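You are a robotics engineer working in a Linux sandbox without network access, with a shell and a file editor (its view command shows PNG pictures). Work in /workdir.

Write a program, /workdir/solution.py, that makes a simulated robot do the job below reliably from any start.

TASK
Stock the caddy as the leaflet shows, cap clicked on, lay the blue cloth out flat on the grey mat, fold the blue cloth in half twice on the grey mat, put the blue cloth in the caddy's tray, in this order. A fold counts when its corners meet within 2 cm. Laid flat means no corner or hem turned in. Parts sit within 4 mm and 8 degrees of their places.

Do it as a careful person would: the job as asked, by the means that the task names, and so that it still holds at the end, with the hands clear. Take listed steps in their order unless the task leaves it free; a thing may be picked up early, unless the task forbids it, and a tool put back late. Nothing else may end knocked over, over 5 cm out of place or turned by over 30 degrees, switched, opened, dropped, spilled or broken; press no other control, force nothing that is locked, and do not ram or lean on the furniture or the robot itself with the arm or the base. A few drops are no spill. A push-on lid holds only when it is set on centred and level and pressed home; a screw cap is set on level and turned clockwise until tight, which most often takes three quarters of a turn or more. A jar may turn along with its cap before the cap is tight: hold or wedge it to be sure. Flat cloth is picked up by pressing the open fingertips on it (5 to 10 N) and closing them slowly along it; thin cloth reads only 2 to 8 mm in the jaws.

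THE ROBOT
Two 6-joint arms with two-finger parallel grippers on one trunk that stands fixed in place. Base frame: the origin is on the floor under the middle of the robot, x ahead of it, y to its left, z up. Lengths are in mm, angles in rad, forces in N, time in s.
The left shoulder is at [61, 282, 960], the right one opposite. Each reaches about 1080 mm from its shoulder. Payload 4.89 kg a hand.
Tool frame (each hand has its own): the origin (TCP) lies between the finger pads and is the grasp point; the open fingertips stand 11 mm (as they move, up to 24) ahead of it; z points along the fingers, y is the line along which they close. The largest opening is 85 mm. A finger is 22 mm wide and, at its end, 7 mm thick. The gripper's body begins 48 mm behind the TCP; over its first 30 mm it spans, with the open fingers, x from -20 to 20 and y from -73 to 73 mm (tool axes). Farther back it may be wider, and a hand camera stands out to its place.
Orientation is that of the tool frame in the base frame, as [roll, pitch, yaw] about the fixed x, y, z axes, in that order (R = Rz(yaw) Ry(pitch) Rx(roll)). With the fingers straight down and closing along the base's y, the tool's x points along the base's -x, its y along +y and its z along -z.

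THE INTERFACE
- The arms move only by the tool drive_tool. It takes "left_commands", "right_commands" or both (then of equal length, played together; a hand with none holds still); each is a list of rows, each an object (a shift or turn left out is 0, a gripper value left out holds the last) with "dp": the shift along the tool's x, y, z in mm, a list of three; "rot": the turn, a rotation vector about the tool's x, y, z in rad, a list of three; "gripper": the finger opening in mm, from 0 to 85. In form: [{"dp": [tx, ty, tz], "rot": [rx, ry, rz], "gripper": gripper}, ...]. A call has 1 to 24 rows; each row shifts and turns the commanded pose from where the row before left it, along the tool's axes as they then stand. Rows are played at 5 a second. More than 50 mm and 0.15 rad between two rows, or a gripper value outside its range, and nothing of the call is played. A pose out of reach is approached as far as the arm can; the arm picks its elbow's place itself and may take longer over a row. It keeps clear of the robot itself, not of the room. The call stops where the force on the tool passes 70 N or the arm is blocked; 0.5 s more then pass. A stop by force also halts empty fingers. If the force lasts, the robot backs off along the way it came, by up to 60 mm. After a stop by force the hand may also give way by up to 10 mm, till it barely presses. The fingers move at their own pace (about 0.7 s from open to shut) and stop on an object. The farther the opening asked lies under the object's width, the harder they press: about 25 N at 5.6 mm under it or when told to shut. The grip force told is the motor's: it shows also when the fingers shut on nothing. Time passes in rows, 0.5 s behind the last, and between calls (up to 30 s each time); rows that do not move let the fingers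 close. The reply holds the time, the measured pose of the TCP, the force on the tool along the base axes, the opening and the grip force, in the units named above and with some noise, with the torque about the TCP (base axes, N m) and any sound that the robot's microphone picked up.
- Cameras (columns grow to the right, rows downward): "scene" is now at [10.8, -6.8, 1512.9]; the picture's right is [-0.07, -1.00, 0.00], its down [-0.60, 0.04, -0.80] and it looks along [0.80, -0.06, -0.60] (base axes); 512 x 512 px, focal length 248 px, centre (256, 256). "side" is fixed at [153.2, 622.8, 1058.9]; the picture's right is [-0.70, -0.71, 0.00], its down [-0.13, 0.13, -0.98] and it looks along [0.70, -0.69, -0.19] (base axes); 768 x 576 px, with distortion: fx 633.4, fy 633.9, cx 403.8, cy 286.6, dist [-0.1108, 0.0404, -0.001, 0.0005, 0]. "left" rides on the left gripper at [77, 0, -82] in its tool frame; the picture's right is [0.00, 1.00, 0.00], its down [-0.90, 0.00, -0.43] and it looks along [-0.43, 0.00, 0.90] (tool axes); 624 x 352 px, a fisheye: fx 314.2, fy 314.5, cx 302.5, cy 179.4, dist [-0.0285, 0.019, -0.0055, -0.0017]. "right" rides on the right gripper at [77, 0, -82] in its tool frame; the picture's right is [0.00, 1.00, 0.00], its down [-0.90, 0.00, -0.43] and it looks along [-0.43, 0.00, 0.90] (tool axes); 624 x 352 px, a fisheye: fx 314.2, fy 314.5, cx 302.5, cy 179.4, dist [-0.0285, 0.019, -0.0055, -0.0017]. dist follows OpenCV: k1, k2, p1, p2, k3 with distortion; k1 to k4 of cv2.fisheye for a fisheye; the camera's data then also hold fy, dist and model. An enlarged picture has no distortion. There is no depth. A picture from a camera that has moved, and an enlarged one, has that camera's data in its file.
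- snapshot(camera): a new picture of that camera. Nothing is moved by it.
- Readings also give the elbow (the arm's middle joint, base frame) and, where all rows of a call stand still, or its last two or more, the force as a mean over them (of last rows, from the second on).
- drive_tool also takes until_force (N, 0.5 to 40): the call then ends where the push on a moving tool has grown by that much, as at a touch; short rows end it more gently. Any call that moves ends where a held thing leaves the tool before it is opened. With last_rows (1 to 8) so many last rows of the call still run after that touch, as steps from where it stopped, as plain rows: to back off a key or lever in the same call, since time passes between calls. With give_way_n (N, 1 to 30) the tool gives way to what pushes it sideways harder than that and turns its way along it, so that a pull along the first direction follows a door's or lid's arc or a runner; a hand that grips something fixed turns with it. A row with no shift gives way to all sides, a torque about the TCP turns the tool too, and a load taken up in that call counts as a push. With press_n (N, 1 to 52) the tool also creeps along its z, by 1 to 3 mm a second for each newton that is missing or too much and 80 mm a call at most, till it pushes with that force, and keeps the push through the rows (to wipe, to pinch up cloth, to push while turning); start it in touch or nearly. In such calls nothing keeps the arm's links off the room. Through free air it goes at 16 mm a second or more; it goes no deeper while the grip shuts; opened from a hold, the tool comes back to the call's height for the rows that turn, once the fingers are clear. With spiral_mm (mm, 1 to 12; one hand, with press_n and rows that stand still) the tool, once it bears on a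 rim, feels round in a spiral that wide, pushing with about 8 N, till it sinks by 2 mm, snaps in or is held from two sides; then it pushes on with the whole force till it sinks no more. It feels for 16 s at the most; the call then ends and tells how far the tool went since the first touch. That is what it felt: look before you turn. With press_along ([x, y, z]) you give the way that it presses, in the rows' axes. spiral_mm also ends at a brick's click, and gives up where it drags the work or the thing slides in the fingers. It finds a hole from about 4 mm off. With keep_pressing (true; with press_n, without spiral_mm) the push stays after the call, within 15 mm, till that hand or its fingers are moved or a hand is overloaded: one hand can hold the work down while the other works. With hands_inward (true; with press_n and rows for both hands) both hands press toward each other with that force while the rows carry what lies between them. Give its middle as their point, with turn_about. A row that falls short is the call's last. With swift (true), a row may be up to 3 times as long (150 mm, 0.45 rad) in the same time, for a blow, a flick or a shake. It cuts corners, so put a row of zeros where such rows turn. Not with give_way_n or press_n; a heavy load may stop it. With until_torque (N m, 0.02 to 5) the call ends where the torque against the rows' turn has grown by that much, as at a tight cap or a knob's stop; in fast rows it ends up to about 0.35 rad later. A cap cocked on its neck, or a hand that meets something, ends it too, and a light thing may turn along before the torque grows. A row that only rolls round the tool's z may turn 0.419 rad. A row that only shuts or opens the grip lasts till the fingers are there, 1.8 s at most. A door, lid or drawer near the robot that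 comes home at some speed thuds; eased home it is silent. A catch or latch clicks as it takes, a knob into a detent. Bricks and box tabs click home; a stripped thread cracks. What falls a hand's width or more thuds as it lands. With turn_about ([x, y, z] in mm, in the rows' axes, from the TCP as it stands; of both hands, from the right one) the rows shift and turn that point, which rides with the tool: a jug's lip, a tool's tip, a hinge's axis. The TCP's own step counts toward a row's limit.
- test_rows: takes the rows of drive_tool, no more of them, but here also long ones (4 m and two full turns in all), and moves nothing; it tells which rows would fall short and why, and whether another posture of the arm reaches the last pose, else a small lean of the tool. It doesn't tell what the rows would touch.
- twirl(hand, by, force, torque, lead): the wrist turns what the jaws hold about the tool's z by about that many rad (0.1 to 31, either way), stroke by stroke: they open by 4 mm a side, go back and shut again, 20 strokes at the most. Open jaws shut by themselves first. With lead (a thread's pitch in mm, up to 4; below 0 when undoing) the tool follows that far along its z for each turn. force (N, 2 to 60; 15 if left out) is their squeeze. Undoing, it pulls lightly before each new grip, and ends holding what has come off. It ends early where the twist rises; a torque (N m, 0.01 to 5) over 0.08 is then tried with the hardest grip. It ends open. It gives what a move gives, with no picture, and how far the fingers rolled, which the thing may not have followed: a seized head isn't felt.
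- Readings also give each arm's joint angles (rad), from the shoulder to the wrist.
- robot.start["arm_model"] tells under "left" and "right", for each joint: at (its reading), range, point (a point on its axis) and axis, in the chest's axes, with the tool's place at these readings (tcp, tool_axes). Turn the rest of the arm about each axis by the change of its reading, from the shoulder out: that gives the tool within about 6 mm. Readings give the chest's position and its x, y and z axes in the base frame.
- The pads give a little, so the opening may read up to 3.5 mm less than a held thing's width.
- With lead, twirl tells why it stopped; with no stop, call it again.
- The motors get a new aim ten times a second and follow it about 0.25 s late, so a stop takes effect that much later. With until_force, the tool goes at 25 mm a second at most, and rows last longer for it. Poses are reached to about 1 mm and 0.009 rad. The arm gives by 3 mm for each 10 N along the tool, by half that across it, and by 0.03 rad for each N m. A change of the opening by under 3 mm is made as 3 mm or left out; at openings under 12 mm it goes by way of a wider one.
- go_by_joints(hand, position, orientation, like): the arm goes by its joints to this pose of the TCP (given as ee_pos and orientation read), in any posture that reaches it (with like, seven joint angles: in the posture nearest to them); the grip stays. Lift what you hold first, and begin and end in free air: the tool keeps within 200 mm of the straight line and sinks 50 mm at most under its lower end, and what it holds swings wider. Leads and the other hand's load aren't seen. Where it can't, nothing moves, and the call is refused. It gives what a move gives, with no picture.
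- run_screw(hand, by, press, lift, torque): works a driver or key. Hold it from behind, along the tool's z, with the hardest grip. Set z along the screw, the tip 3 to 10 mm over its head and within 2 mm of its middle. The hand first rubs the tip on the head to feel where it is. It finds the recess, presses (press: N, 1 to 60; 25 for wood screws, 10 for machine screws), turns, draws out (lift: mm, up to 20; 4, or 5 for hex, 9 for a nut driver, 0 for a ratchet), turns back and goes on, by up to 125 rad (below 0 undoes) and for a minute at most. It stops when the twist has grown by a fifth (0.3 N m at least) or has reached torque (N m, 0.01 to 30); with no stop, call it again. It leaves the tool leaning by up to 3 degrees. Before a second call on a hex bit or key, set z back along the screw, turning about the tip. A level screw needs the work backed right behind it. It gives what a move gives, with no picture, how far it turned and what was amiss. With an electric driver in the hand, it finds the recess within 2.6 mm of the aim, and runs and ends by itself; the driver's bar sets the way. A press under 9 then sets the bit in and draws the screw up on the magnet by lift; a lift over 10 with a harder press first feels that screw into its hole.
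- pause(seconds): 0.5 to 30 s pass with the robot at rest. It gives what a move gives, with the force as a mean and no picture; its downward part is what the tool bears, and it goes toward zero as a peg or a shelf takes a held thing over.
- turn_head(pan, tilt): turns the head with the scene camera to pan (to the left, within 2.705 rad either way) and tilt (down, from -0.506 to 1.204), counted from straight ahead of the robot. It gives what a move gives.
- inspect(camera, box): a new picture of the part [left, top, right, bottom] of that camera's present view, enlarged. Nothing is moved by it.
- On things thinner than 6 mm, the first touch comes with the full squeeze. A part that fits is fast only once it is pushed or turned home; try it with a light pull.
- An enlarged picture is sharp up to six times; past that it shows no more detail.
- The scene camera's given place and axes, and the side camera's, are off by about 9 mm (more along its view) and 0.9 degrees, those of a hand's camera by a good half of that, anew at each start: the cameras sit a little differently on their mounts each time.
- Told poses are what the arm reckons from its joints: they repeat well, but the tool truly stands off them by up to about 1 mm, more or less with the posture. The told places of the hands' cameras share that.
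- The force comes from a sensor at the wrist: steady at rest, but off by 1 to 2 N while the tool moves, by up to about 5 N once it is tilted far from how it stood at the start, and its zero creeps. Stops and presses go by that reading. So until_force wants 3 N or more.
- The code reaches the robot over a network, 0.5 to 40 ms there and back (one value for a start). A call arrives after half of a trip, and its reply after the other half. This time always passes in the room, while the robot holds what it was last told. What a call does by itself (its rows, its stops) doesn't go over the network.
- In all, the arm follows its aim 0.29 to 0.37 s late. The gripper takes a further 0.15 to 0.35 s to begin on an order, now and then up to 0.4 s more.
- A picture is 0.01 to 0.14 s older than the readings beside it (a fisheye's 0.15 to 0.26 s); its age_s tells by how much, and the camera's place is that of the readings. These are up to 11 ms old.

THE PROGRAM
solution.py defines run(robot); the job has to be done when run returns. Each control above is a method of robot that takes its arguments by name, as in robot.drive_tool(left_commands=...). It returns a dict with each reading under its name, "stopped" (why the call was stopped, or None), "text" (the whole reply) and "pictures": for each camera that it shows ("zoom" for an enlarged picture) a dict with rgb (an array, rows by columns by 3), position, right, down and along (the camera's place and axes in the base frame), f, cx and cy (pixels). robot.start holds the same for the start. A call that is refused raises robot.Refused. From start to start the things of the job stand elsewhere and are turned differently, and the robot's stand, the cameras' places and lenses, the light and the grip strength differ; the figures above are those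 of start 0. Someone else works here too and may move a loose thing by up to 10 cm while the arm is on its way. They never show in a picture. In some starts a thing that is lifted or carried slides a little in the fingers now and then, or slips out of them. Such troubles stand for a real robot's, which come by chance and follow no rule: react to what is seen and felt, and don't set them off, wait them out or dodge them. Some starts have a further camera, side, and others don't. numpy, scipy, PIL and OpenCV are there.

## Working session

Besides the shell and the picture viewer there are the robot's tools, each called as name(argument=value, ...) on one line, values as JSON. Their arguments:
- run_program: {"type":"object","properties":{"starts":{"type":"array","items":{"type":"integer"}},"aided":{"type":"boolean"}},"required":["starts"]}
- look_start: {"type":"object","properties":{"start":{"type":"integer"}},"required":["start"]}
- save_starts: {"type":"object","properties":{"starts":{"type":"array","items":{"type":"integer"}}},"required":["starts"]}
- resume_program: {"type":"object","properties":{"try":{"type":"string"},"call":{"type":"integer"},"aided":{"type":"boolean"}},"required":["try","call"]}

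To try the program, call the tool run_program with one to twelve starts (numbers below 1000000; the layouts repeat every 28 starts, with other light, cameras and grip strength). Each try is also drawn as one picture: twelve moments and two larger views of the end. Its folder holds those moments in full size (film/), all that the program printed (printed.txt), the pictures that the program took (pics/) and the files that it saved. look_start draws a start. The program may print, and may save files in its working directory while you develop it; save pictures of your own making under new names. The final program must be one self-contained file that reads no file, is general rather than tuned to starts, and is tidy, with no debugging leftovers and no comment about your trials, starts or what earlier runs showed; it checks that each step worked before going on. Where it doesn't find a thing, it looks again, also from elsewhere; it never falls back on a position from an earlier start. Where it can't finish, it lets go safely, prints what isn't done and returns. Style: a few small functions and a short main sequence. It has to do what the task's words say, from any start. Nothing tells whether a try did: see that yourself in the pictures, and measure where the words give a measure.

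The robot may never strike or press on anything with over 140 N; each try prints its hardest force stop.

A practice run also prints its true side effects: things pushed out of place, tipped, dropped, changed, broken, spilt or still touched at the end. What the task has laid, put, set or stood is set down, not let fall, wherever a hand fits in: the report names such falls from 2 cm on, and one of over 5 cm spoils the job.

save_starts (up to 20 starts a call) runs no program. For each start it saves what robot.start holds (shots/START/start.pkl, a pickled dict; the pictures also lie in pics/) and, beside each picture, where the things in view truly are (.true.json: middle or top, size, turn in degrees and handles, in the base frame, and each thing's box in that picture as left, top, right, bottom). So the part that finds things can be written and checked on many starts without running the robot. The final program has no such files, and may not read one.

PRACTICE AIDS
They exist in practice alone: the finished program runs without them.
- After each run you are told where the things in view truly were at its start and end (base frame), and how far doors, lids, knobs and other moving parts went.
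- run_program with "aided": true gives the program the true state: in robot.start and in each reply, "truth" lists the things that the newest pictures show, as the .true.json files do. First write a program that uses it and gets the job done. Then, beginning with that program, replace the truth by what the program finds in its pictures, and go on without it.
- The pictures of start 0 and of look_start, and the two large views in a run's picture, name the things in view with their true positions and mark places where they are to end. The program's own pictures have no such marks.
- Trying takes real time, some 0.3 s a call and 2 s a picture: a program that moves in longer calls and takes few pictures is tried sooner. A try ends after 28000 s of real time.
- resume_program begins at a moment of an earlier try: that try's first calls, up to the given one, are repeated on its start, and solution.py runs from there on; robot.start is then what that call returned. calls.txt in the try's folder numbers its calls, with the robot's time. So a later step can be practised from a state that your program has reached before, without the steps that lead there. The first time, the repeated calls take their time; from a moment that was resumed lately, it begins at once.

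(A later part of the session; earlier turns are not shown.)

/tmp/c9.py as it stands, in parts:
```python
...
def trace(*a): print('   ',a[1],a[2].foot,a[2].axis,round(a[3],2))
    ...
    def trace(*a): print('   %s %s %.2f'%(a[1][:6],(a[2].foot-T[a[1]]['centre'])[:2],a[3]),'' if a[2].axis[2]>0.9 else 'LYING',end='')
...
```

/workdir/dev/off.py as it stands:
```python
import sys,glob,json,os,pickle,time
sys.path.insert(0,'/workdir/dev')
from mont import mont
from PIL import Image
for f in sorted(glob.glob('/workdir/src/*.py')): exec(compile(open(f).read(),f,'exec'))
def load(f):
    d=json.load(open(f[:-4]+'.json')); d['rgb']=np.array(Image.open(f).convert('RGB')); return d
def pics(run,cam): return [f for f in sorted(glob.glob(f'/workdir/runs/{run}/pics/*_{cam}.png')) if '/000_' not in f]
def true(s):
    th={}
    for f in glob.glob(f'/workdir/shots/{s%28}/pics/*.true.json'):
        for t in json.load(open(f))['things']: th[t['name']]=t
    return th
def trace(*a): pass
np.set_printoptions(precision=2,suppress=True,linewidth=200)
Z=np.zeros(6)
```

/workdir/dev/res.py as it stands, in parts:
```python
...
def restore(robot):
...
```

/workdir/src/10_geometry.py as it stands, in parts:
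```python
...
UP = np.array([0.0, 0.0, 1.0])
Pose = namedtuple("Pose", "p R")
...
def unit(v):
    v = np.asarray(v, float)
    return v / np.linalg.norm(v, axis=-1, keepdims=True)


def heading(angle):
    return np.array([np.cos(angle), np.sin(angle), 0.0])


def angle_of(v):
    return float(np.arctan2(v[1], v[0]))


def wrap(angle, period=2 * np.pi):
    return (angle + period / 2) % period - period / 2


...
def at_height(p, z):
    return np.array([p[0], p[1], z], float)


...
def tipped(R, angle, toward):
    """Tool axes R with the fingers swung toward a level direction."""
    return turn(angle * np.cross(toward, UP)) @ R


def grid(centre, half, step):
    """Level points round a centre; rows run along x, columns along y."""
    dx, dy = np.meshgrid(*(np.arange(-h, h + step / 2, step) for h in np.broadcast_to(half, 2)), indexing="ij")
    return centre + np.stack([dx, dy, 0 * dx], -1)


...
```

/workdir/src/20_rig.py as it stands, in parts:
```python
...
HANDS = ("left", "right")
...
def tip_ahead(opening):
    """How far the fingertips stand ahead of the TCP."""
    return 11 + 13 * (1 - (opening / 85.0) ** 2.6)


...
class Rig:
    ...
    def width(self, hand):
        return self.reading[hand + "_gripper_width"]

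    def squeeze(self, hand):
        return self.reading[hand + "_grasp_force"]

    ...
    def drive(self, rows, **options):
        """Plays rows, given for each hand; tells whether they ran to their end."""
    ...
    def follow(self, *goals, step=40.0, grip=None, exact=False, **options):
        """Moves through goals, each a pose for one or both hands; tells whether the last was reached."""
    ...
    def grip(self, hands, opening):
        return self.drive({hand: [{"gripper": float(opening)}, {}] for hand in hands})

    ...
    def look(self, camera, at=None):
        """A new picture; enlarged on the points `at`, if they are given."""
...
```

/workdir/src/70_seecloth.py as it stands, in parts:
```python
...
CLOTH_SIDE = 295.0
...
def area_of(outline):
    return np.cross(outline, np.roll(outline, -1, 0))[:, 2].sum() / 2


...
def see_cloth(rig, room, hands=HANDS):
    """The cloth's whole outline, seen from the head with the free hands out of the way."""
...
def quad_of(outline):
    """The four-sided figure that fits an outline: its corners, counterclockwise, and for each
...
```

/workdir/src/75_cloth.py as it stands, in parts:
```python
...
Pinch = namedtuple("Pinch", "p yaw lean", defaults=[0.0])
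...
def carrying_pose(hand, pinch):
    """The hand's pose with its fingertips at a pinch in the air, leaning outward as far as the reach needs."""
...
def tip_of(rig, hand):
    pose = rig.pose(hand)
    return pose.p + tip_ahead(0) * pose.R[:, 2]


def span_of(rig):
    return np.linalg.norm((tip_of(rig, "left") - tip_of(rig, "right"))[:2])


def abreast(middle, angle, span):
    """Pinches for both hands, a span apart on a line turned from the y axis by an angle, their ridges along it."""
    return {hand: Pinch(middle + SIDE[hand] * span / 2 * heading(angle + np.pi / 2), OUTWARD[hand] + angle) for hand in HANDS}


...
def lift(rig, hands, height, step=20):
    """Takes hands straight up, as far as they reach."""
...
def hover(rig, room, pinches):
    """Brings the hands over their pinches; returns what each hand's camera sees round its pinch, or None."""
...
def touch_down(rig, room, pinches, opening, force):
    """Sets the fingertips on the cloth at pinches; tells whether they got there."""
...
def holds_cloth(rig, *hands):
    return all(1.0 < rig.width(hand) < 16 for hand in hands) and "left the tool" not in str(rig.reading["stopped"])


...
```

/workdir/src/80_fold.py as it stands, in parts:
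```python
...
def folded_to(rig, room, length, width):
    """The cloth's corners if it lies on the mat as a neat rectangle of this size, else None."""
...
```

```bash
cd /workdir; cat src/78_flat* src/80_fold*; cat /tmp/m4.py /tmp/e4.py; cat dev/res.py dev/spy.py dev/build.sh
```

```text
# ---------------------------------------------------------------- laying the cloth flat

def corner_near(view, corner):
    """A corner of the cloth as a close view shows it; None if it is no longer there."""
    outline = cloth_outline(view, corner.p, 60)
    if outline is None:
        return None
    near = outline[np.linalg.norm(outline - corner.p, axis=1) < 25]
    trace("corner", corner.p[:2], len(near) and near[np.argmin(near @ corner.inward)] - corner.p)
    if not len(near) or (near @ corner.inward).min() < corner.p @ corner.inward - 20:
        return None
    depth = near @ corner.inward
    return corner._replace(p=near[depth < depth.min() + 1].mean(0))


def pinch_corners(rig, room, corners, pinches):
    """Pinches the cloth with both hands; a pinch at a corner follows what a close look shows of that corner."""
    views, pinches = hover(rig, room, pinches), dict(pinches)
    for hand, corner in corners.items():
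        seen = views and corner_near(views[hand], corner)
        if not seen:
            return False
        pinches[hand] = pinches[hand]._replace(p=pinches[hand].p + seen.p - corner.p)
    return pinch_up(rig, room, pinches)


def hem_grips(outline, reach=130):
    """The outline's tips, the likeliest true corner first, each with a point further along its edge."""
    hull, middle = cv2.convexHull(outline[:, :2].astype(np.float32)), outline.mean(0)
    grips = []
    for tip in corners_of(outline, 2.6):
        for way in (1, -1):
            ring = np.roll(outline, -tip.index, 0)[::way]
            k = np.argmax(np.linalg.norm(ring - tip.p, axis=1) > reach)
            if 8 < k < len(ring) - 9:
                inward = np.cross(UP, way * unit(ring[k + 8] - ring[k - 8]))
                fault = 40 * tip.angle - np.linalg.norm(tip.p - middle) + np.mean([within(hull, p) for p in ring[:k + 8]])
                grips.append((fault, tip, ring[k] + 12 * inward, way))
    return [grip[1:] for grip in sorted(grips, key=lambda grip: grip[0])]


def open_out(rig, room, outline):
    """Lifts the cloth by a corner and by one of its hems, so that the other hem hangs free, and lays it down so."""
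    for tip, edge, way in hem_grips(outline):
        corner = tip.p + 28 * tip.inward
        left, right = sorted((corner, edge), key=lambda p: -p[1])
        angle, span = angle_of(left - right) - np.pi / 2, np.linalg.norm(left - right)
        pinches = staggered((left + right) / 2, angle, span)
        if all(pinch_pose(room, *item) for item in pinches.items()) and \
                all(np.linalg.norm(tip.p - p) > 45 for p in room.tried):
            break
    else:
        room.tried = []
        return
    room.tried.append(tip.p)
    hand = "left" if corner is left else "right"
    if not pinch_corners(rig, room, {hand: tip}, pinches):
        return give_up(rig, room, HANDS)
    final, span = room.mat.angle + np.copysign(1.45, angle), span_of(rig)
    travel = turn(UP * (final - angle)) @ np.cross(way * unit(edge - corner), UP)
    far = SIDE[hand] * final < 0
    room.cloth = placed(room.mat, (-40, -20, 0))
    end = placed(room.mat, (-15 if far else -95, -20, 0)) + 130 * travel
    stops = laying_way(room, end, travel, CLOTH_SIDE - 20, 60)
    start = at_height((left + right) / 2, room.level + 300)
    if lift(rig, HANDS, 200) and sweep(rig, *(staggered(start + t * (stops[0] + UP * 30 - start), angle + t * (final - angle), span)
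                                              for t in (0.3, 0.6, 1)), *(staggered(p, final, span) for p in stops)):
        room.tried = []
        return release(rig, room, HANDS)
    give_up(rig, room, HANDS)


def stretch(rig, most):
    """Draws the hands apart till the hem is taut between them."""
    way = unit(tip_of(rig, "left") - tip_of(rig, "right")) * (most - span_of(rig)) / 2
    rig.follow({hand: Pose(rig.pose(hand).p + SIDE[hand] * way, rig.pose(hand).R) for hand in HANDS}, step=1.5, until_force=3)
    trace("stretch", span_of(rig), most)


def spread(rig, room, a, b):
    """Lifts the cloth by the corners of a hem and lays it out on the mat, that hem leading."""
    corners = dict(zip(HANDS, sorted((a, b), key=lambda corner: -corner.p[1])))
    line = corners["left"].p - corners["right"].p
    angle, inward = angle_of(line) - np.pi / 2, np.cross(UP, unit(b.p - a.p))
    pinches = abreast((a.p + b.p) / 2 + 25 * inward, angle, np.linalg.norm(line) - 34)
    if pinch_corners(rig, room, corners, pinches):
        away = b.p[1] > a.p[1]
        travel = heading(room.mat.angle) * (1 if away else -1)
        room.cloth, length = placed(room.mat, (-35, 25, 0)), CLOTH_SIDE - 40
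        way = laying_way(room, room.cloth + travel * (length - CLOTH_SIDE / 2), travel, length, None if away else 25)
        if lift(rig, HANDS, 150) and sweep(rig, abreast(at_height(room.cloth, way[0][2] + 30), room.mat.angle, span_of(rig))):
            stretch(rig, CLOTH_SIDE - 28)
            if sweep(rig, *(abreast(p, room.mat.angle, span_of(rig) - 2) for p in way)):
                return release(rig, room, HANDS)
    give_up(rig, room, HANDS)


def iron(rig, room, corner, inward, across):
    """Smooths a corner by opening the pressed fingertips on it, along its middle line or across that."""
    pinch = Pinch(corner + 24 * inward, wrap(angle_of(inward) + np.pi / 2 * (not across), np.pi))
    hand = "left" if corner[1] > room.cloth[1] else "right"
    trace("iron", hand, corner[:2], across)
    rest(rig, *(other for other in HANDS if other != hand))
    if hover(rig, room, {hand: pinch}) and touch_down(rig, room, {hand: pinch}, 0, 5):
        release(rig, room, [hand])


def on_mat(room, points, margin=3):
    return abs((points - room.mat.centre) @ turn(UP * room.mat.angle))[:, :2].max() < MAT_SIDE / 2 - margin


def outer_hem(outline, quad, way):
    """The corners of an open cloth's hem that lies farthest from the robot (way 1) or nearest to it (way -1)."""
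    k = np.argmax(way * (quad + np.roll(quad, -1, 0))[:, 0])
    nearest = [np.argmin(np.linalg.norm(outline - p, axis=1)) for p in quad]
    return [Corner(outline[nearest[i]], unit(quad.mean(0) - quad[i]), np.pi / 2, nearest[i]) for i in (k, (k + 1) % 4)]


def lay_flat(rig, room):
    """Works on the cloth till it lies open and square on the mat, with no corner turned in; returns its corners."""
    ironed, last_area, way = 0, 0.0, 1
    for _ in range(V.get("rounds", 14)):
        outline = see_cloth(rig, room)
        quad, strays = quad_of(outline)
        area, sides = area_of(outline) / CLOTH_SIDE ** 2, sides_of(quad) / CLOTH_SIDE
        trace("state", area, sides_of(quad), strays)
        squared = abs(wrap(angle_of(quad[1] - quad[0]) - room.mat.angle, np.pi / 2)) < 0.3
        in_place = area > 0.92 and sides.min() > 0.93 and squared and on_mat(room, quad)
        hem = outer_hem(outline, quad, way) if area > 0.8 else 0.4 < area and last_area + 0.1 < area and free_hem(outline)
        if in_place and strays.max() < 7:
            return quad
        if in_place and ironed < 1:
            for p in quad[strays >= 7]:
                iron(rig, room, p, unit(quad.mean(0) - p), across=ironed == 1)
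            ironed += 1
        elif hem:
            spread(rig, room, *hem)
            ironed, last_area, way = 0, area, np.sign(hem[0].p[1] - hem[1].p[1])
        else:
            open_out(rig, room, outline)
            ironed, last_area = 0, 0.0
    raise Trouble("the cloth doesn't lie flat")
# ---------------------------------------------------------------- folding the cloth

def slip_off(rig, room, hands, travel, lip):
    """Lets go of a crease: the jaws open ahead, and the rear finger brushes the pinched lip over."""
    shifts = [3 * travel, 6 * travel, 0 * UP, 0 * UP] + [lip / 3 * travel + dz * UP for dz in (0, 2, 6)]
    rig.drive({hand: [{"dp": (rig.pose(hand).R.T @ shift).tolist(), "gripper": 26 if k else 14}
                      for k, shift in enumerate(shifts)] for hand in hands})
    lift_off(rig, room, hands)


def middle_line(quad, angle):
    """The middle, direction and length of the cloth's middle line that runs nearest to an angle from the y axis,
    and the length of the halves beside it."""
    middles = (quad + np.roll(quad, -1, 0)) / 2
    k = np.argmax(middles @ heading(angle + np.pi / 2))
    across = middles[k - 1] - middles[k - 3]
    along = unit(np.cross(UP, across))
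    return quad.mean(0), wrap(angle_of(along) - np.pi / 2), along @ (middles[k] - middles[k - 2]), np.linalg.norm(across) / 2


def fold_once(rig, room, quad):
    """Lifts the middle line till the halves hang, and lays them down with the crease leading."""
    middle, angle, width, half = middle_line(quad, room.mat.angle)
    pinches = abreast(middle, angle, width - 32)
    if hover(rig, room, pinches) and pinch_up(rig, room, pinches):
        span, travel, length = span_of(rig), heading(room.mat.angle), half - 15
        room.cloth = placed(room.mat, (-95, 10, 0))
        way = laying_way(room, room.cloth + travel * (length - half / 2), travel, length)
        if lift(rig, HANDS, length + 20, step=12) and sweep(rig, *(abreast(p + UP * 2, room.mat.angle, span) for p in way), step=12):
            return slip_off(rig, room, HANDS, travel, 15)
    give_up(rig, room, HANDS)


def pinch_edges(rig, room, edges, middle, gather):
    """Pinches all layers at the cloth's edges: one finger holds them down, the other pushes the edge to it."""
    inward = {hand: unit(np.cross(UP, heading(edge.yaw))) for hand, edge in edges.items()}
    inward = {hand: way * np.sign(way @ (middle - edges[hand].p)) for hand, way in inward.items()}
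    opening = gather + 14
    pinches = {hand: edge._replace(p=edge.p + (gather - opening / 2) * inward[hand]) for hand, edge in edges.items()}
    if not (hover(rig, room, pinches) and touch_down(rig, room, pinches, opening, V["press"])):
        return False
    count = int(opening / 5)
    for g in np.linspace(opening, 0, count + 1)[1:-1]:
        rig.drive({hand: [{"gripper": float(g)}, {"dp": (rig.pose(hand).R.T @ inward[hand] * opening / count / 2).tolist()}]
                   for hand in edges}, press_n=V["press"])
    rig.drive({hand: [{"gripper": 0}] + [{}] * 6 for hand in edges}, press_n=2)
    trace("pinch", {hand: (rig.width(hand), rig.squeeze(hand)) for hand in edges})
    return holds_cloth(rig, *edges)


def fold_again(rig, room, quad):
    """The same across the strip, held by its crease and by both its hems."""
    middle, angle, width, half = middle_line(quad, room.mat.angle - np.pi / 2)
    travel = -heading(room.mat.angle + np.pi / 2)
    edges = staggered(middle - travel * V["delta"], angle, width, angle + np.pi / 2)
    if pinch_edges(rig, room, edges, middle, V["gather"]):
        span, length = span_of(rig), half - 8
        room.cloth = placed(room.mat, (-95, -40, 0))
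        way = laying_way(room, room.cloth + travel * (length - half / 2), travel, length + V["delta"], 170)
        if lift(rig, HANDS, length + 35, step=12):
            rig.look("scene", at=grid(middle + UP * 80, 150, 150))
            if sweep(rig, *(staggered(p + UP * 2, room.mat.angle - np.pi / 2, span, room.mat.angle) for p in way), step=12):
                rig.look("scene", at=grid(room.cloth, 130, 130))
                rig.grip(HANDS, 30)
                return lift_off(rig, room, HANDS)
    give_up(rig, room, HANDS)


def folded_to(rig, room, length, width):
    """The cloth's corners if it lies on the mat as a neat rectangle of this size, else None."""
    outline = see_cloth(rig, room)
    quad, strays = quad_of(outline)
    sides = np.sort(sides_of(quad))
    trace("gaps", area_of(outline) / length / width, sides_of(quad), strays)
    neat = abs(sides - [width, width, length, length]).max() < 22 and strays.max() < 20
    return quad if neat and on_mat(room, quad) else None


def fold_cloth(rig, room):
    """Lays the cloth flat and folds it twice; after a bad fold it begins again. Returns the packet's corners."""
    for _ in range(2):
        fold_once(rig, room, lay_flat(rig, room))
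        quad = folded_to(rig, room, CLOTH_SIDE, CLOTH_SIDE / 2)
        if quad is not None:
            fold_again(rig, room, quad)
            quad = folded_to(rig, room, CLOTH_SIDE / 2, CLOTH_SIDE / 2)
        if quad is not None:
            return quad
    raise Trouble("the cloth is not folded")


def put_in_tray(rig, room, quad):
    """Draws the packet by its crease over the tray's wall, so that its loose hems always trail."""
    survey_caddy(rig, room)
    middles = (quad + np.roll(quad, -1, 0)) / 2
    edge = middles[np.argmin(middles[:, 1])]
    if not pinch_edges(rig, room, {"right": Pinch(edge, wrap(angle_of(edge - quad.mean(0)) + np.pi / 2))}, quad.mean(0), 26):
        return give_up(rig, room, ["right"])
    way = [Pinch(placed(room.caddy, (-5, y, z)), room.caddy.angle) for y, z in ((190, 60), (60, 65), (-20, 45), (-52, FLOOR + 10))]
    if sweep(rig, *({"right": pinch} for pinch in way), step=10):
        room.cloth = room.caddy.centre
        return slip_off(rig, room, ["right"], heading(room.caddy.angle - np.pi / 2), 14)
    give_up(rig, room, ["right"])
V = {"rounds": 7, "press": 4}
def run(robot):
    rig = Rig(Spy(robot))
    k = int(round(abs(robot.start["left_ee_pos"][0]) * 10)) % 3
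    V.update(({"gather": 28, "delta": 12}, {"gather": 36, "delta": 12}, {"gather": 28, "delta": 0, "press": 7})[k])
    try:
        room = get_bearings(rig)
        trace("table", rig.mounts["scene"].round(5).tolist(), rig.mounts["left"].round(5).tolist(), rig.mounts["right"].round(5).tolist())
        trace("gains", {k: np.round(v, 3).tolist() for k, v in rig.gains.items()})
        trace("flat variant", V)
        survey_caddy(rig, room)
        room.cloth = room.mat.centre + [-50, 300, 0]
        fold_once(rig, room, lay_flat(rig, room))
        quad = folded_to(rig, room, CLOTH_SIDE, CLOTH_SIDE / 2)
        if quad is None: return
        fold_again(rig, room, quad)
        quad = folded_to(rig, room, CLOTH_SIDE / 2, CLOTH_SIDE / 2)
        if quad is None: return
        put_in_tray(rig, room, quad)
        outline = see_cloth(rig, room); quad, strays = quad_of(outline)
        trace("tray", sides_of(quad), strays)
        print("done", rig.reading["time_s"])
    except Trouble as e:
        print("trouble", e)
def shot(rig, room, name):
    outline = see_cloth(rig, room); quad, strays = quad_of(outline)
    trace("state", area_of(outline) / CLOTH_SIDE ** 2, sides_of(quad), strays, name)
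    return outline
def run(robot):
    t = robot.start["time_s"]
    S, sign, far = {79.2: (125, -1, "left"), 79.7: (125, 1, "left"), 80.0: (125, -1, "right")}[round(t, 1)]
    rig, room = restore(robot)
    near = "right" if far == "left" else "left"
    room.cloth = np.array([756, 256, room.level])
    outline = shot(rig, room, "heap")
    middle = outline.mean(0)
    tip = min(corners_of(outline, 2.6), key=lambda c: 40 * c.angle - np.linalg.norm(c.p - middle))
    ring = np.roll(outline, -tip.index, 0)
    k = np.argmax(np.linalg.norm(ring - tip.p, axis=1) > S)
    along = unit(ring[k + 8] - ring[k - 8])
    b = ring[k] + 12 * np.cross(UP, along)
    pinches = {near: Pinch(tip.p + 28 * tip.inward, OUTWARD[near], 0.35), far: Pinch(b, OUTWARD[far], 0.35)}
    trace("flat", pinches)
    ok = hover(rig, room, pinches) and pinch_up(rig, room, pinches)
    if ok:
        span = span_of(rig)
        travel = heading(room.mat.angle) * sign
        room.cloth, length = placed(room.mat, (-35, 25, 0)), CLOTH_SIDE - 20
        way = laying_way(room, room.cloth + travel * (length - CLOTH_SIDE / 2), travel, length, 45 + 35 * travel[0])
        up = {h: p._replace(p=p.p + UP * 200) for h, p in pinches.items()}
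        mid = (up["left"].p + up["right"].p) / 2
        angle = angle_of(up["left"].p - up["right"].p) - np.pi / 2
        turning = [{h: p._replace(yaw=OUTWARD[h], lean=0.35) for h, p in abreast(mid + UP * 130 * f, angle * (1 - f), span).items()} for f in (0.33, 0.66, 1)]
        ok = sweep(rig, up, *turning, abreast(at_height(room.cloth, way[0][2] + 50), room.mat.angle, span))
        if ok:
            rig.look("scene", at=grid(room.cloth + UP * 170, 200, 200))
            stretch(rig, span + 80)
            rig.look("scene", at=grid(room.cloth + UP * 170, 200, 200))
            ok = sweep(rig, *(abreast(p, room.mat.angle, span_of(rig) - 2) for p in way))
    if ok: release(rig, room, HANDS)
    else: give_up(rig, room, HANDS)
    shot(rig, room, "partial")
"""python3 dev/res.py RUN main.py -> builds solution.py with restore() for that run"""
import sys,re,subprocess
import numpy as np
run,main=sys.argv[1:3]
L=open(f'/workdir/runs/{run}/log.txt').read().split('\n')
tab=next(l for l in L if l.startswith('## table'))
m=[eval(x) for x in re.findall(r'\[[^\]]*,[^\]]*\]',tab)][:3]
g=next(l for l in L if l.startswith('## gains'))[9:]
def place(l):
    a=re.search(r'\(\[([^\]]*)\], ([-\d.]+)\)',l); return [float(x) for x in a[1].split()],float(a[2])
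mats=[place(l) for l in L if l.startswith('## calib')]
mat=(np.mean([x[0] for x in mats],0).tolist(),float(np.mean([x[1] for x in mats])))
cad=[place(l) for l in L if l.startswith('## caddy')][-1]
code=f'''
def restore(robot):
    spy = Spy(robot)
    spy.start = dict(robot.start); spy.start["pictures"] = {{c: robot.snapshot(camera=c)["pictures"][c] for c in ("scene", "left", "right")}}
    rig = Rig(spy)
    rig.mounts = dict(zip(("scene", "left", "right"), map(np.array, {m})))
    rig.gains = {{k: np.array(v) for k, v in {g}.items()}}
    room = Room(Place(np.array({mat[0]}), {mat[1]}), find_table(rig.lens("scene"), {mat[0][2]}))
    room.caddy = Place(np.array({cad[0]}), {cad[1]})
    trace("table", *{m}); trace("gains", {g})
    trace("calib", room.mat); trace("caddy", room.caddy)
    return rig, room
'''
open('/tmp/_res.py','w').write(code+open(main).read())
subprocess.run(['bash','/workdir/dev/build.sh','/tmp/_res.py'])

# ---------------------------------------------------------------- dev only
import time as _time, pickle as _pickle, traceback as _tb, sys as _sys
np.set_printoptions(precision=2, suppress=True, linewidth=200)
_LOG = []
def _fmt(a):
    if isinstance(a, (float, np.floating)): return f"{a:.3f}"
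    if isinstance(a, tuple): return "(" + ", ".join(_fmt(x) for x in a) + ")"
    return str(a)
def trace(*a):
    with open("log.txt", "a") as f: f.write("## " + " ".join(_fmt(x) for x in a) + "\n")
class Spy:
    def __init__(s, robot):
        s.r = robot; s.start = robot.start; s.Refused = robot.Refused; s.n = 0; s.truth = {}
        open("log.txt", "w").close(); s.note(robot.start)
    def note(s, r):
        out = ""
        for t in r.get("truth", []) or []:
            key = [t.get(k) for k in ("centre", "tilt", "own_corners", "lies_open", "top_z") if k in t]
            if s.truth.get(t["name"], [None])[0] != key and key: out += f"      T {t['name']} {key}\n"
            s.truth[t["name"]] = (key, t)
        return out
    def __getattr__(s, name):
        def call(**kw):
            s.n += 1
            r = getattr(s.r, name)(**kw)
            line = f"{s.n} {r.get('time_s')} {name[:5]} " + " ".join(f"{k.replace('_commands', '')}={len(v) if 'commands' in k else v}" for k, v in kw.items())
            for h in ("left", "right"):
                if h + "_commands" in kw or kw.get("hand") == h:
                    line += f" {h[0]}{r[h+'_ee_pos']} F{r[h+'_wrist_force']} w{r[h+'_gripper_width']} g{r[h+'_grasp_force']}"
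            if name not in ("snapshot", "inspect"):
                note = r["text"].split("time_s")[0].strip()
                extra = {k: v for k, v in r.items() if k not in s.start and k != "truth" and "joints allow" not in k and "mean force" not in k}
                if note or r["stopped"] or extra: line += f" !! {(r['stopped'] or '')[:110]} | {note.replace(r['stopped'] or '@', '')} {extra or ''}"
            with open("log.txt", "a") as f: f.write(line + "\n" + s.note(r))
            return r
        return call
#!/bin/bash
# usage: build.sh main.py
cd /workdir; : > solution.py
for f in src/*.py dev/spy.py "$@"; do cat $f >> solution.py; printf "\n\n" >> solution.py; done
python3 -c "import ast;ast.parse(open('solution.py').read())"; wc -l solution.py
```

```bash
cd /workdir; ls runs | tail -30; grep -n "state\|gaps\|pinch" runs/032_start5/log.txt | tail -20; sed -n '/^118 /,/^146 /p' runs/032_start5/log.txt | cut -c1-260; ls runs/032_start5/pics | head -5; cat dev/folds.py dev/cl.py
```

```text
025_start9
026_start1
027_start12
028_start0
028_start1
028_start12
028_start16
028_start2
028_start22
028_start3
028_start4
028_start5
028_start6
028_start7
028_start9
029_start0
030_start0
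031_start0
032_start1
032_start10
032_start12
032_start13
032_start15
032_start16
032_start17
032_start21
032_start23
032_start24
032_start5
032_start8
53:## state 0.228 [151.65 123.57 104.73 250.51] [22.62 31.45  9.51 16.93]
69:## pinch {'left': (2.4, 41.7), 'right': (2.0, 29.0)}
86:## state 0.549 [200.38 257.3  148.08 296.49] [10.57 17.26 26.62 15.76]
116:## pinch {'left': (2.4, 42.2), 'right': (2.0, 42.1)}
138:## state 0.890 [290.9  250.45 292.1  282.69] [8.08 7.59 5.18 3.68]
154:## pinch {'left': (2.0, 41.7), 'right': (2.0, 41.8)}
176:## state 0.965 [296.64 276.99 294.41 292.13] [9.07 3.23 3.09 4.5 ]
193:## state 0.959 [294.79 278.78 295.2  289.12] [6.33 1.87 3.04 5.03]
206:## pinch {'left': (2.0, 41.3), 'right': (2.0, 41.7)}
222:## gaps 1.040 [298.09 154.54 298.27 149.34] [4.7  3.08 2.19 5.98]
252:## pinch {'left': (2.4, 41.8), 'right': (2.8, 41.7)}
273:## gaps 1.298 [179.7  158.03 186.79 161.81] [18.14 16.41 16.06  4.49]
118 237.4 drive left=3 l[648.1, 99.7, 806.8] F[0.2, 0.5, -0.4] w42.4 g0.0
      T blue cloth [[781.0, -30.0, 742.0], [[922.0, 121.0, 741.0], [639.0, 112.0, 745.0], [639.0, -179.0, 751.0], [924.0, -173.0, 741.0]], 0.97, 752.0]
119 238.6 drive left=3 l[648.1, 99.6, 889.7] F[-0.6, 0.4, -0.2] w42.4 g0.0
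120 242.3 drive left=11 l[599.5, 478.2, 1100.3] F[0.1, 0.7, 0.2] w42.4 g0.1
121 None inspe camera=scene box=[185, 234, 331, 327]
## state 0.959 [294.79 278.78 295.2  289.12] [6.33 1.87 3.04 5.03]
122 247.6 drive left=19 right=19 l[778.8, 103.0, 832.5] F[0.2, -0.1, -0.4] w70.4 g0.1 r[785.7, -163.0, 832.2] F[0.1, 0.0, -0.1] w70.4 g0.1
123 248.8 drive left=3 right=3 l[777.9, 102.1, 832.7] F[0.0, 0.4, -0.2] w70.4 g0.1 r[784.7, -161.8, 831.9] F[0.8, -0.2, 0.1] w70.4 g0.2
124 None inspe camera=left box=[206, 74, 403, 242]
125 None inspe camera=right box=[206, 80, 403, 248]
126 250.3 drive left=4 right=4 l[778.3, 101.1, 807.3] F[-0.3, 0.3, 0.1] w30.4 g0.1 r[783.5, -161.0, 807.9] F[-0.3, -0.4, -0.4] w30.4 g0.0
127 251.5 drive left=3 right=3 l[778.3, 101.1, 807.4] F[-0.4, 0.4, 0.0] w30.4 g0.0 r[784.3, -160.9, 806.9] F[0.2, -0.6, -0.2] w30.4 g0.2
128 253.2 drive left=4 right=4 l[778.3, 101.8, 768.5] F[0.4, 0.6, 0.2] w30.4 g0.2 r[783.7, -162.1, 769.3] F[0.5, -0.3, 0.4] w30.4 g0.1
129 255.8 drive left=10 right=10 press_n=7 l[778.8, 101.9, 764.9] F[-1.6, 0.7, 6.5] w30.8 g0.5 r[784.0, -162.1, 764.0] F[-1.1, -0.5, 7.7] w30.4 g0.6
130 258.6 drive left=6 right=6 press_n=7 l[779.0, 101.3, 765.8] F[-0.9, 0.8, 7.3] w2.0 g42.4 r[783.9, -161.8, 764.7] F[-0.7, -0.9, 7.7] w2.0 g42.0
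      T blue cloth [[782.0, -29.0, 743.0], [[912.0, 122.0, 741.0], [650.0, 116.0, 746.0], [653.0, -180.0, 751.0], [916.0, -174.0, 741.0]], 0.89, 756.0]
131 260.4 drive left=6 right=6 press_n=2 l[778.1, 101.5, 765.9] F[0.5, 0.4, 2.3] w2.0 g41.3 r[783.5, -162.6, 765.2] F[0.6, 0.2, 0.5] w2.0 g41.7
      T blue cloth [[782.0, -29.0, 743.0], [[912.0, 123.0, 741.0], [650.0, 116.0, 746.0], [652.0, -180.0, 751.0], [916.0, -173.0, 741.0]], 0.89, 756.0]
## pinch {'left': (2.0, 41.3), 'right': (2.0, 41.7)}
132 263.6 drive left=13 right=13 l[778.1, 101.6, 911.9] F[0.6, 0.4, -0.7] w2.0 g41.9 r[784.2, -161.9, 911.1] F[0.8, 0.8, -0.8] w2.0 g41.7
      T blue cloth [[780.0, -29.0, 821.0], [[772.0, 120.0, 753.0], [764.0, 115.0, 755.0], [780.0, -178.0, 754.0], [789.0, -174.0, 753.0]], 0.08, 899.0]
133 269.0 drive left=24 right=24 l[532.9, 91.6, 877.4] F[-0.5, 0.4, -0.1] w2.0 g41.9 r[532.7, -172.8, 876.3] F[0.5, 0.1, 0.8] w2.0 g41.8
      T blue cloth [[531.0, -39.0, 787.0], [[526.0, 110.0, 719.0], [517.0, 105.0, 721.0], [524.0, -187.0, 719.0], [532.0, -184.0, 718.0]], 0.09, 864.0]
134 274.4 drive left=24 right=24 l[774.3, 91.2, 786.8] F[-0.7, 0.7, 0.1] w2.0 g41.8 r[774.7, -173.0, 787.0] F[-0.4, 0.4, 0.7] w2.0 g42.1
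      T blue cloth [[716.0, -41.0, 746.0], [[645.0, 107.0, 742.0], [647.0, 104.0, 748.0], [652.0, -189.0, 752.0], [651.0, -189.0, 741.0]], 0.46, 775.0]
135 275.4 drive left=2 right=2 l[784.6, 91.5, 773.0] F[-0.2, 0.1, 0.0] w2.0 g41.7 r[785.1, -172.4, 773.0] F[0.4, -0.6, 1.1] w2.0 g41.9
      T blue cloth [[724.0, -40.0, 743.0], [[653.0, 108.0, 742.0], [656.0, 104.0, 748.0], [659.0, -189.0, 752.0], [659.0, -189.0, 741.0]], 0.47, 761.0]
136 277.4 drive left=7 right=7 l[809.2, 91.5, 780.3] F[0.1, 0.2, -0.3] w26.0 g0.0 r[809.4, -172.7, 781.1] F[-0.2, 0.2, -0.1] w26.0 g0.1
      T blue cloth [[725.0, -41.0, 743.0], [[653.0, 108.0, 742.0], [656.0, 104.0, 748.0], [659.0, -189.0, 752.0], [659.0, -189.0, 741.0]], 0.5, 752.0]
137 278.7 drive left=3 right=3 l[808.6, 91.7, 825.3] F[-0.4, 0.5, 0.2] w26.0 g0.1 r[809.2, -172.6, 825.7] F[0.2, 0.0, -0.4] w26.0 g0.0
138 279.9 drive left=3 right=3 l[808.4, 91.8, 889.1] F[-0.2, 0.7, -0.6] w26.0 g0.1 r[809.2, -172.7, 890.1] F[0.6, 0.4, 0.0] w26.0 g0.0
139 283.5 drive left=15 l[601.1, 481.0, 1099.5] F[-0.4, -0.5, 0.1] w26.0 g0.0
140 287.1 drive right=15 r[599.5, -479.8, 1100.6] F[0.6, 0.3, 0.3] w26.0 g0.0
141 None inspe camera=scene box=[186, 240, 338, 340]
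## gaps 1.040 [298.09 154.54 298.27 149.34] [4.7  3.08 2.19 5.98]
142 291.6 drive left=19 right=19 l[792.6, -16.5, 832.7] F[2.4, 0.7, 1.8] w70.0 g0.1 r[662.7, -39.9, 833.5] F[0.7, 0.0, -0.5] w70.0 g0.1
143 292.8 drive left=3 right=3 l[792.3, -16.4, 835.1] F[1.8, 0.4, 1.0] w70.0 g0.0 r[662.9, -39.9, 834.4] F[0.5, 0.3, -1.1] w70.0 g0.1
144 None inspe camera=left box=[189, 28, 419, 186]
145 None inspe camera=right box=[187, 34, 418, 191]
146 294.4 drive left=4 right=4 l[791.6, -18.4, 807.4] F[2.3, 1.1, 2.0] w50.0 g0.0 r[662.4, -38.8, 808.0] F[0.9, -0.3, -0.1] w50.0 g0.1
000_left.json
000_left.png
000_right.json
000_right.png
000_scene.json
exec(open('/workdir/dev/off.py').read()); exec(open('/workdir/dev/replay.py').read())
import sys
# head views at 'gaps' traces with true corners drawn
def events(run,pat=('gaps','tray')):
    T=None; k=-1; out=[]
    for l in open(f'/workdir/runs/{run}/log.txt'):
        if l.startswith('      T blue'): T=eval(l[l.index('[['):])
        elif l[0].isdigit() and 'inspe camera=scene' in l: k+=1
        elif l.startswith('## ') and l.split()[1] in pat: out.append((k,T,l))
    return out
def shown(run,pat=("gaps","tray"),half=None,sel=slice(None)):
    H=heads(run,0); ims=[]
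    for k,T,l in events(run,pat)[sel]:
        f,v=H[k]
        o=cloth_outline(v,np.array([800.,0,740]),500)
        if o is None: continue
        c=(o.min(0)+o.max(0))/2; h=half or (o.max(0)-o.min(0)).max()/2+15
        st=h/200; im=top(v,c=c,half=h,step=st,label=run[4:]+':'+f[-12:-9])
        if T:
          for i,p in enumerate(np.array(T[1])):
            q=v.onto(p,740.); u=(int(200-(q[1]-c[1])/st),int(200-(q[0]-c[0])/st))
            cv2.circle(im,u,3,(255,0,0),-1); cv2.putText(im,f'{i}:{p[2]-740:.0f}',(u[0]+4,u[1]+4),0,0.45,(255,255,255),1)
        ims.append(im)
    return ims
if __name__=='__main__':
    ims=sum((shown(r) for r in sys.argv[1:]),[])
    mont(ims,'/tmp/a.png',4,400)
"""cloth digest of logs: python3 dev/cl.py run... ; prints traces with the true corner gaps"""
import sys,re,itertools
import numpy as np
for run in sys.argv[1:]:
    print('==',run); T=None; n=0
    for l in open(f'/workdir/runs/{run}/log.txt'):
        if l.startswith('      T blue'): T=eval(l[l.index('[['):])
        elif l[0].isdigit():
            n=l.split()[0]
            if 'short by' in l or 'blocked' in l or 'left the tool' in l: print('  ',n,l[l.index('!!'):][:150].strip())
        elif re.match(r'## (quad|state|pinch|stretch|kite|gaps|flat|iron|tray)',l):
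            s=''
            if T and re.match(r'## (quad|state|gaps|flat|tray)',l):
                c=np.array(T[1]); s=' | true '+str([int(np.linalg.norm(c[i]-c[j])) for i,j in ((0,1),(1,2),(2,3),(3,0),(0,2),(1,3))])+f' open {T[2]} top {T[3]-740:.0f}'
            print(n,re.sub(r'(\d)\.\d+',r'\1',l[3:].strip())[:130] if l[3:7] in('quad','stre','kite') else l[3:].strip()[:130],s)
```

```bash
cd /workdir; cat dev/ed.py; cat > /tmp/f1.py <<'EOF'
V = {"press": 4}
def peek(rig, p, half=90):
    rig.look("scene", at=grid(p, half, half))
def edge_pinch(rig, room, edges, middle, gather, force):
    inward = {hand: unit(np.cross(UP, heading(edge.yaw))) for hand, edge in edges.items()}
    inward = {hand: way * np.sign(way @ (middle - edges[hand].p)) for hand, way in inward.items()}
    opening = gather + 14
    pinches = {hand: edge._replace(p=edge.p + (gather - opening / 2) * inward[hand]) for hand, edge in edges.items()}
    if not (hover(rig, room, pinches) and touch_down(rig, room, pinches, opening, force)):
        return False
    count = int(opening / 5)
    rows = {hand: [] for hand in edges}
    for g in np.linspace(opening, 0, count + 1)[1:-1]:
        for hand in edges:
            rows[hand] += [{"gripper": float(g)}, {"dp": (rig.pose(hand).R.T @ inward[hand] * opening / count / 2).tolist()}]
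    rig.drive(rows, press_n=force)
    rig.drive({hand: [{"gripper": 0}] + [{}] * 6 for hand in edges}, press_n=2)
    trace("pinch", {hand: (rig.width(hand), rig.squeeze(hand)) for hand in edges})
    return holds_cloth(rig, *edges)
def tilted(hand, pinch, angle, toward):
    pose = carrying_pose(hand, pinch)
    R = tipped(pose.R, angle, toward)
    return Pose(pose.p + tip_ahead(0) * (pose.R[:, 2] - R[:, 2]), R)
def page_turn(rig, room, ends, travel, apex, tilt, look=True):
    starts = {hand: at_height(tip_of(rig, hand), room.level) for hand in ends}
    goals = []
    for t in np.linspace(0, 1, 11)[1:]:
        z = apex * np.sin(np.pi * t) ** 0.9 + 10 * t
        goals.append({hand: tilted(hand, end._replace(p=starts[hand] + t * (end.p - starts[hand]) + UP * z), tilt * t, -travel) for hand, end in ends.items()})
    mid = np.mean([e.p for e in ends.values()], 0)
    rig.follow(*goals[:5], step=15)
    if look: peek(rig, mid - 110 * travel + UP * 40, 170)
    rig.follow(*goals[5:], step=12)
    if look: peek(rig, mid - 30 * travel, 170)
    trace("pinch", "down", {hand: (tip_of(rig, hand), rig.width(hand)) for hand in ends})
    rig.grip(ends, 16)
    rig.follow({hand: Pose(rig.pose(hand).p + 30 * travel + UP * 8, rig.pose(hand).R) for hand in ends},
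               {hand: Pose(rig.pose(hand).p + 45 * travel + UP * 50, rig.pose(hand).R) for hand in ends}, step=8)
    lift(rig, ends, 80, step=40)
def second(rig, room, quad, hand, gather, tilt):
    middles = (quad + np.roll(quad, -1, 0)) / 2
    k = np.argmin(middles[:, 1])
    a, b = middles[k], middles[k - 2]
    travel = unit(b - a)
    yaw = wrap(angle_of(travel) - np.pi / 2)
    if edge_pinch(rig, room, {hand: Pinch(a, yaw)}, quad.mean(0), gather, 4):
        peek(rig, a, 90)
        rig.look(hand)
        lip = (tip_of(rig, hand) - a) @ travel
        trace("pinch", "lip", lip)
        page_turn(rig, room, {hand: Pinch(b - lip * travel, yaw)}, travel, 100, tilt)
    return folded_to(rig, room, CLOTH_SIDE / 2, CLOTH_SIDE / 2)
def first(rig, room, quad, gather, tilt, inset=22):
    k = np.argmax((quad + np.roll(quad, -1, 0))[:, 0])
    c = np.roll(quad, -k, 0)          # far right, far left, near left, near right
    travel = unit(c[2] + c[3] - c[0] - c[1])
    far, near = unit(c[1] - c[0]), unit(c[2] - c[3])
    edges = abreast((c[0] + c[1]) / 2, wrap(angle_of(far) - np.pi / 2), np.linalg.norm(c[1] - c[0]) - 2 * inset)
    if edge_pinch(rig, room, edges, quad.mean(0), gather, 5):
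        for h in HANDS: rig.look(h)
        lips = {h: (tip_of(rig, h) - edges[h].p) @ travel for h in HANDS}
        trace("pinch", "lip", lips)
        ends = abreast((c[2] + c[3]) / 2, wrap(angle_of(near) - np.pi / 2), span_of(rig))
        page_turn(rig, room, {h: e._replace(p=e.p - lips[h] * travel) for h, e in ends.items()}, travel, 100, tilt)
    return folded_to(rig, room, CLOTH_SIDE, CLOTH_SIDE / 2)
def run(robot):
    rig, room = restore(robot)
    room.cloth = np.array([760, -40, room.level])
    quad, _ = quad_of(see_cloth(rig, room))
    if area_of(quad) > 60000:
        quad = first(rig, room, quad, 22, 0.5)
        if quad is None: return
    second(rig, room, quad, "left", 28, 0.5)
EOF
python3 dev/res.py 032_start5 /tmp/f1.py
```

```text
def sub(f,a,b,n=1):
    f='/workdir/src/'+f if '/' not in f else f
    s=open(f).read(); assert s.count(a)==n,(f,a,s.count(a)); open(f,'w').write(s.replace(a,b))
def cut(f,a,b,new):
    f='/workdir/src/'+f if '/' not in f else f
    s=open(f).read(); i=s.index(a); j=s.index(b,i) if b else len(s); open(f,'w').write(s[:i]+new+s[j:])
1691 solution.py
```

resume_program(try="032_start5", call=121, aided=true)

```text
start 5: the program crashed; ended at 312 s after 44 calls; force stops 0; side effects: cc cloth on the floor; picture: runs/033_start5/film.png
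truly, at the start (base frame, mm): screen cleaner middle [871.0, 349.0, 786.0], turned -117.0 degrees; dust blower middle [857.0, 277.0, 796.0], turned -107.0 degrees; lens brush middle [900.0, 216.0, 787.0], turned -90.0 degrees; swab tube middle [1006.0, 361.0, 781.0], turned -85.0 degrees; sprayer cap middle [865.0, 166.0, 753.0], turned -99.0 degrees; blue cloth middle [756.0, 256.0, 757.0], its own corners [[801.0, 354.0, 741.0], [755.0, 279.0, 741.0], [644.0, 172.0, 741.0], [820.0, 243.0, 741.0]], 21% lying open; grey mat top [825.0, -50.0, 740.0], turned -90.0 degrees; caddy's tray top [775.0, -372.0, 744.0], turned -90.0 degrees; screen care caddy middle [800.0, -372.0, 753.0], turned -90.0 degrees
truly, at the end (base frame, mm): screen cleaner middle [871.0, 349.0, 786.0], turned -117.0 degrees; dust blower middle [857.0, 277.0, 796.0], turned -107.0 degrees; lens brush middle [900.0, 216.0, 787.0], turned -90.0 degrees; swab tube middle [1006.0, 361.0, 781.0], turned -85.0 degrees; sprayer cap middle [855.0, 197.0, 752.0], turned 178.0 degrees; blue cloth middle [529.0, 405.0, 10.0], its own corners [[579.0, 302.0, 8.0], [684.0, 410.0, 8.0], [431.0, 307.0, 1.0], [574.0, 515.0, 1.0]], 35% lying open; grey mat top [825.0, -50.0, 740.0], turned -90.0 degrees; caddy's tray top [775.0, -372.0, 744.0], turned -90.0 degrees; screen care caddy middle [800.0, -372.0, 753.0], turned -90.0 degrees
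Traceback (most recent call last):
  File "solution.py", line 1687, in run
    quad = first(rig, room, quad, 22, 0.5)
  File "solution.py", line 1681, in first
    return folded_to(rig, room, CLOTH_SIDE, CLOTH_SIDE / 2)
  File "solution.py", line 1531, in folded_to
    outline = see_cloth(rig, room)
  File "solution.py", line 1124, in see_cloth
    raise Trouble("the cloth is not found")
<run_path>.Trouble: the cloth is not found
```

```bash
cd /workdir; cut -c1-250 runs/033_start5/log.txt | head -70
```

```text
## table [5.34815, -5.57534, 22.72461, 0.004, -0.0179, 0.01437] [0.43856, 0.07762, 4.88767, -0.01129, -0.00137, -0.00612] [0.78353, -1.61371, 5.40686, -0.00077, 0.00414, -0.00637]
## gains {'scene': [1.011, 1.0, 0.974], 'left': [1.006, 1.0, 0.991], 'right': [1.047, 1.0, 0.976]}
## calib ([823.72 -50.53 739.34], -0.001)
## caddy ([ 774.22 -373.04  739.32], 0.000)
1 None inspe camera=scene box=[187, 236, 335, 332]
2 247.7 drive left=19 right=19 l[919.5, 105.7, 833.6] F[1.3, 0.5, 0.6] w70.4 g0.0 r[921.2, -154.8, 832.2] F[-0.1, -0.5, -0.5] w70.4 g0.1
      T leaflet [[1108.0, -27.0, 873.0], 0]
3 249.8 drive left=3 right=3 l[918.5, 103.0, 833.7] F[1.2, 0.9, 0.7] w70.4 g0.0 r[918.5, -152.8, 832.7] F[0.5, 0.0, -0.4] w70.4 g0.1
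4 None inspe camera=left box=[196, 48, 409, 212]
5 None inspe camera=right box=[201, 80, 397, 246]
6 251.3 drive left=4 right=4 l[919.1, 104.2, 809.0] F[0.9, 0.8, 0.2] w36.4 g0.1 r[919.1, -153.1, 807.2] F[0.1, -0.4, -0.2] w36.4 g0.0
7 252.5 drive left=3 right=3 l[919.1, 103.2, 809.0] F[1.2, 0.5, 0.8] w36.4 g0.0 r[918.9, -152.9, 806.3] F[0.1, -0.5, -0.3] w36.4 g0.0
8 253.9 drive left=4 right=4 l[918.6, 103.1, 769.9] F[0.7, 0.5, 1.0] w36.4 g0.1 r[918.5, -153.0, 768.9] F[0.2, 0.0, -0.3] w36.4 g0.1
9 256.5 drive left=10 right=10 press_n=5 l[919.0, 102.1, 765.7] F[0.7, 0.0, 4.3] w36.4 g0.4 r[918.9, -152.8, 763.1] F[-0.1, -0.2, 4.7] w36.4 g0.0
      T blue cloth [[781.0, -30.0, 742.0], [[923.0, 121.0, 741.0], [639.0, 112.0, 745.0], [639.0, -179.0, 751.0], [924.0, -174.0, 743.0]], 0.97, 752.0]
10 267.1 drive left=12 right=12 press_n=5 l[903.5, 102.0, 767.1] F[2.4, 0.5, 4.5] w5.6 g0.1 r[903.6, -152.1, 764.7] F[1.3, -0.1, 3.6] w4.1 g0.5
      T blue cloth [[780.0, -29.0, 743.0], [[912.0, 115.0, 741.0], [639.0, 112.0, 745.0], [639.0, -179.0, 751.0], [903.0, -168.0, 746.0]], 0.92, 752.0]
11 269.5 drive left=7 right=7 press_n=2 l[903.5, 102.5, 767.8] F[1.5, 0.1, 2.4] w2.0 g42.0 r[902.5, -152.3, 764.7] F[0.5, -0.3, 1.6] w0.0 g33.6
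      T blue cloth [[780.0, -29.0, 743.0], [[915.0, 111.0, 741.0], [639.0, 112.0, 745.0], [639.0, -179.0, 751.0], [909.0, -168.0, 741.0]], 0.92, 754.0]
## pinch {'left': (2.0, 42.0), 'right': (0.0, 33.6)}
12 274.4 drive left=17 l[600.9, 479.8, 1099.7] F[-0.7, 0.3, -0.2] w1.5 g42.2
      T sprayer cap [[855.0, 197.0, 752.0], 90]
      T blue cloth [[605.0, 484.0, 877.0], [[570.0, 485.0, 1081.0], [577.0, 423.0, 805.0], [659.0, 403.0, 747.0], [556.0, 471.0, 818.0]], 0.13, 1081.0]
13 278.5 drive right=17 r[601.4, -479.8, 1101.0] F[-0.1, 0.1, 0.1] w0.0 g34.1
      T blue cloth [[605.0, 482.0, 877.0], [[570.0, 484.0, 1082.0], [591.0, 421.0, 806.0], [658.0, 402.0, 746.0], [561.0, 467.0, 817.0]], 0.12, 1082.0]
14 None inspe camera=scene box=[185, 234, 331, 327]
15 None inspe camera=scene box=[185, 234, 331, 327]
      T blue cloth [[605.0, 482.0, 877.0], [[570.0, 484.0, 1082.0], [592.0, 421.0, 806.0], [658.0, 402.0, 746.0], [561.0, 466.0, 817.0]], 0.12, 1082.0]
16 None inspe camera=scene box=[193, 222, 331, 305]
      T blue cloth [[605.0, 482.0, 877.0], [[570.0, 484.0, 1083.0], [592.0, 421.0, 806.0], [658.0, 402.0, 746.0], [560.0, 466.0, 817.0]], 0.12, 1083.0]
17 None inspe camera=scene box=[89, 226, 233, 310]
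      T blue cloth [[605.0, 482.0, 877.0], [[570.0, 484.0, 1083.0], [593.0, 421.0, 806.0], [658.0, 402.0, 746.0], [559.0, 466.0, 817.0]], 0.12, 1083.0]
18 None inspe camera=scene box=[10, 249, 195, 360]
      T blue cloth [[605.0, 482.0, 877.0], [[570.0, 484.0, 1083.0], [593.0, 421.0, 806.0], [658.0, 402.0, 746.0], [558.0, 466.0, 817.0]], 0.13, 1083.0]
19 None inspe camera=scene box=[8, 239, 185, 337]
      T blue cloth [[605.0, 482.0, 877.0], [[570.0, 484.0, 1083.0], [592.0, 421.0, 806.0], [658.0, 402.0, 746.0], [559.0, 466.0, 817.0]], 0.13, 1083.0]
20 None inspe camera=scene box=[279, 219, 431, 300]
      T blue cloth [[605.0, 482.0, 877.0], [[570.0, 484.0, 1083.0], [593.0, 422.0, 806.0], [658.0, 402.0, 746.0], [559.0, 466.0, 817.0]], 0.12, 1083.0]
21 282.8 drive right=15 r[739.0, -49.1, 1073.5] F[0.4, 0.1, -0.1] w84.8 g0.0
      T blue cloth [[605.0, 482.0, 877.0], [[570.0, 483.0, 1083.0], [593.0, 420.0, 806.0], [658.0, 402.0, 746.0], [560.0, 466.0, 817.0]], 0.13, 1083.0]
22 284.0 drive right=3 r[742.0, -50.6, 1074.6] F[0.0, 0.4, -0.5] w84.8 g0.0
      T blue cloth [[605.0, 482.0, 877.0], [[570.0, 484.0, 1082.0], [593.0, 421.0, 806.0], [658.0, 402.0, 746.0], [559.0, 466.0, 817.0]], 0.13, 1082.0]
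23 None snaps camera=right
24 287.0 drive right=11 r[797.9, -152.8, 1074.7] F[0.8, -0.1, 0.4] w84.8 g0.1
      T blue cloth [[605.0, 483.0, 877.0], [[570.0, 483.0, 1083.0], [594.0, 422.0, 806.0], [658.0, 402.0, 746.0], [558.0, 467.0, 817.0]], 0.13, 1083.0]
25 288.2 drive right=3 r[797.7, -153.9, 1073.7] F[1.3, 0.3, 0.1] w84.8 g0.1
      T blue cloth [[605.0, 482.0, 877.0], [[570.0, 483.0, 1083.0], [594.0, 421.0, 806.0], [658.0, 402.0, 746.0], [559.0, 467.0, 817.0]], 0.13, 1083.0]
26 None snaps camera=right
      T blue cloth [[605.0, 482.0, 877.0], [[570.0, 483.0, 1083.0], [594.0, 421.0, 806.0], [658.0, 402.0, 746.0], [559.0, 466.0, 817.0]], 0.13, 1083.0]
27 290.5 drive right=8 r[598.9, -480.0, 1097.9] F[0.7, 0.0, 0.0] w84.8 g0.0
28 294.0 drive left=10 l[819.3, 349.0, 1058.5] F[0.3, 0.2, 0.2] w84.8 g0.0
      T blue cloth [[529.0, 405.0, 10.0], [[579.0, 302.0, 8.0], [684.0, 410.0, 8.0], [431.0, 307.0, 1.0], [574.0, 515.0, 1.0]], 0.35, 40.0]
29 295.2 drive left=3 l[820.5, 350.1, 1057.0] F[-0.4, 0.2, 0.2] w84.8 g0.1
30 None snaps camera=left
31 298.1 drive left=11 l[841.0, 385.5, 1057.1] F[-0.6, 0.2, 0.1] w84.8 g0.1
32 299.3 drive left=3 l[841.0, 385.5, 1057.1] F[-0.5, 0.1, 0.1] w84.8 g0.1
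33 None snaps camera=left
34 301.7 drive left=8 l[599.5, 480.6, 1100.5] F[0.2, 0.4, 0.0] w84.8 g0.1
35 304.1 drive right=9 r[820.4, -450.7, 1057.8] F[-0.3, 0.2, 0.3] w84.8 g0.0
36 305.3 drive right=3 r[821.7, -450.9, 1056.8] F[0.8, 0.2, 0.0] w84.8 g0.0
37 None snaps camera=right
38 308.3 drive right=11 r[840.3, -486.3, 1057.6] F[-0.2, 0.0, -0.3] w84.8 g0.0
39 309.5 drive right=3 r[840.1, -486.3, 1057.7] F[0.1, -0.2, -0.6] w84.8 g0.0
40 None snaps camera=right
41 311.8 drive right=8 r[599.7, -479.8, 1099.8] F[-0.3, -0.6, 0.0] w84.8 g0.1
```

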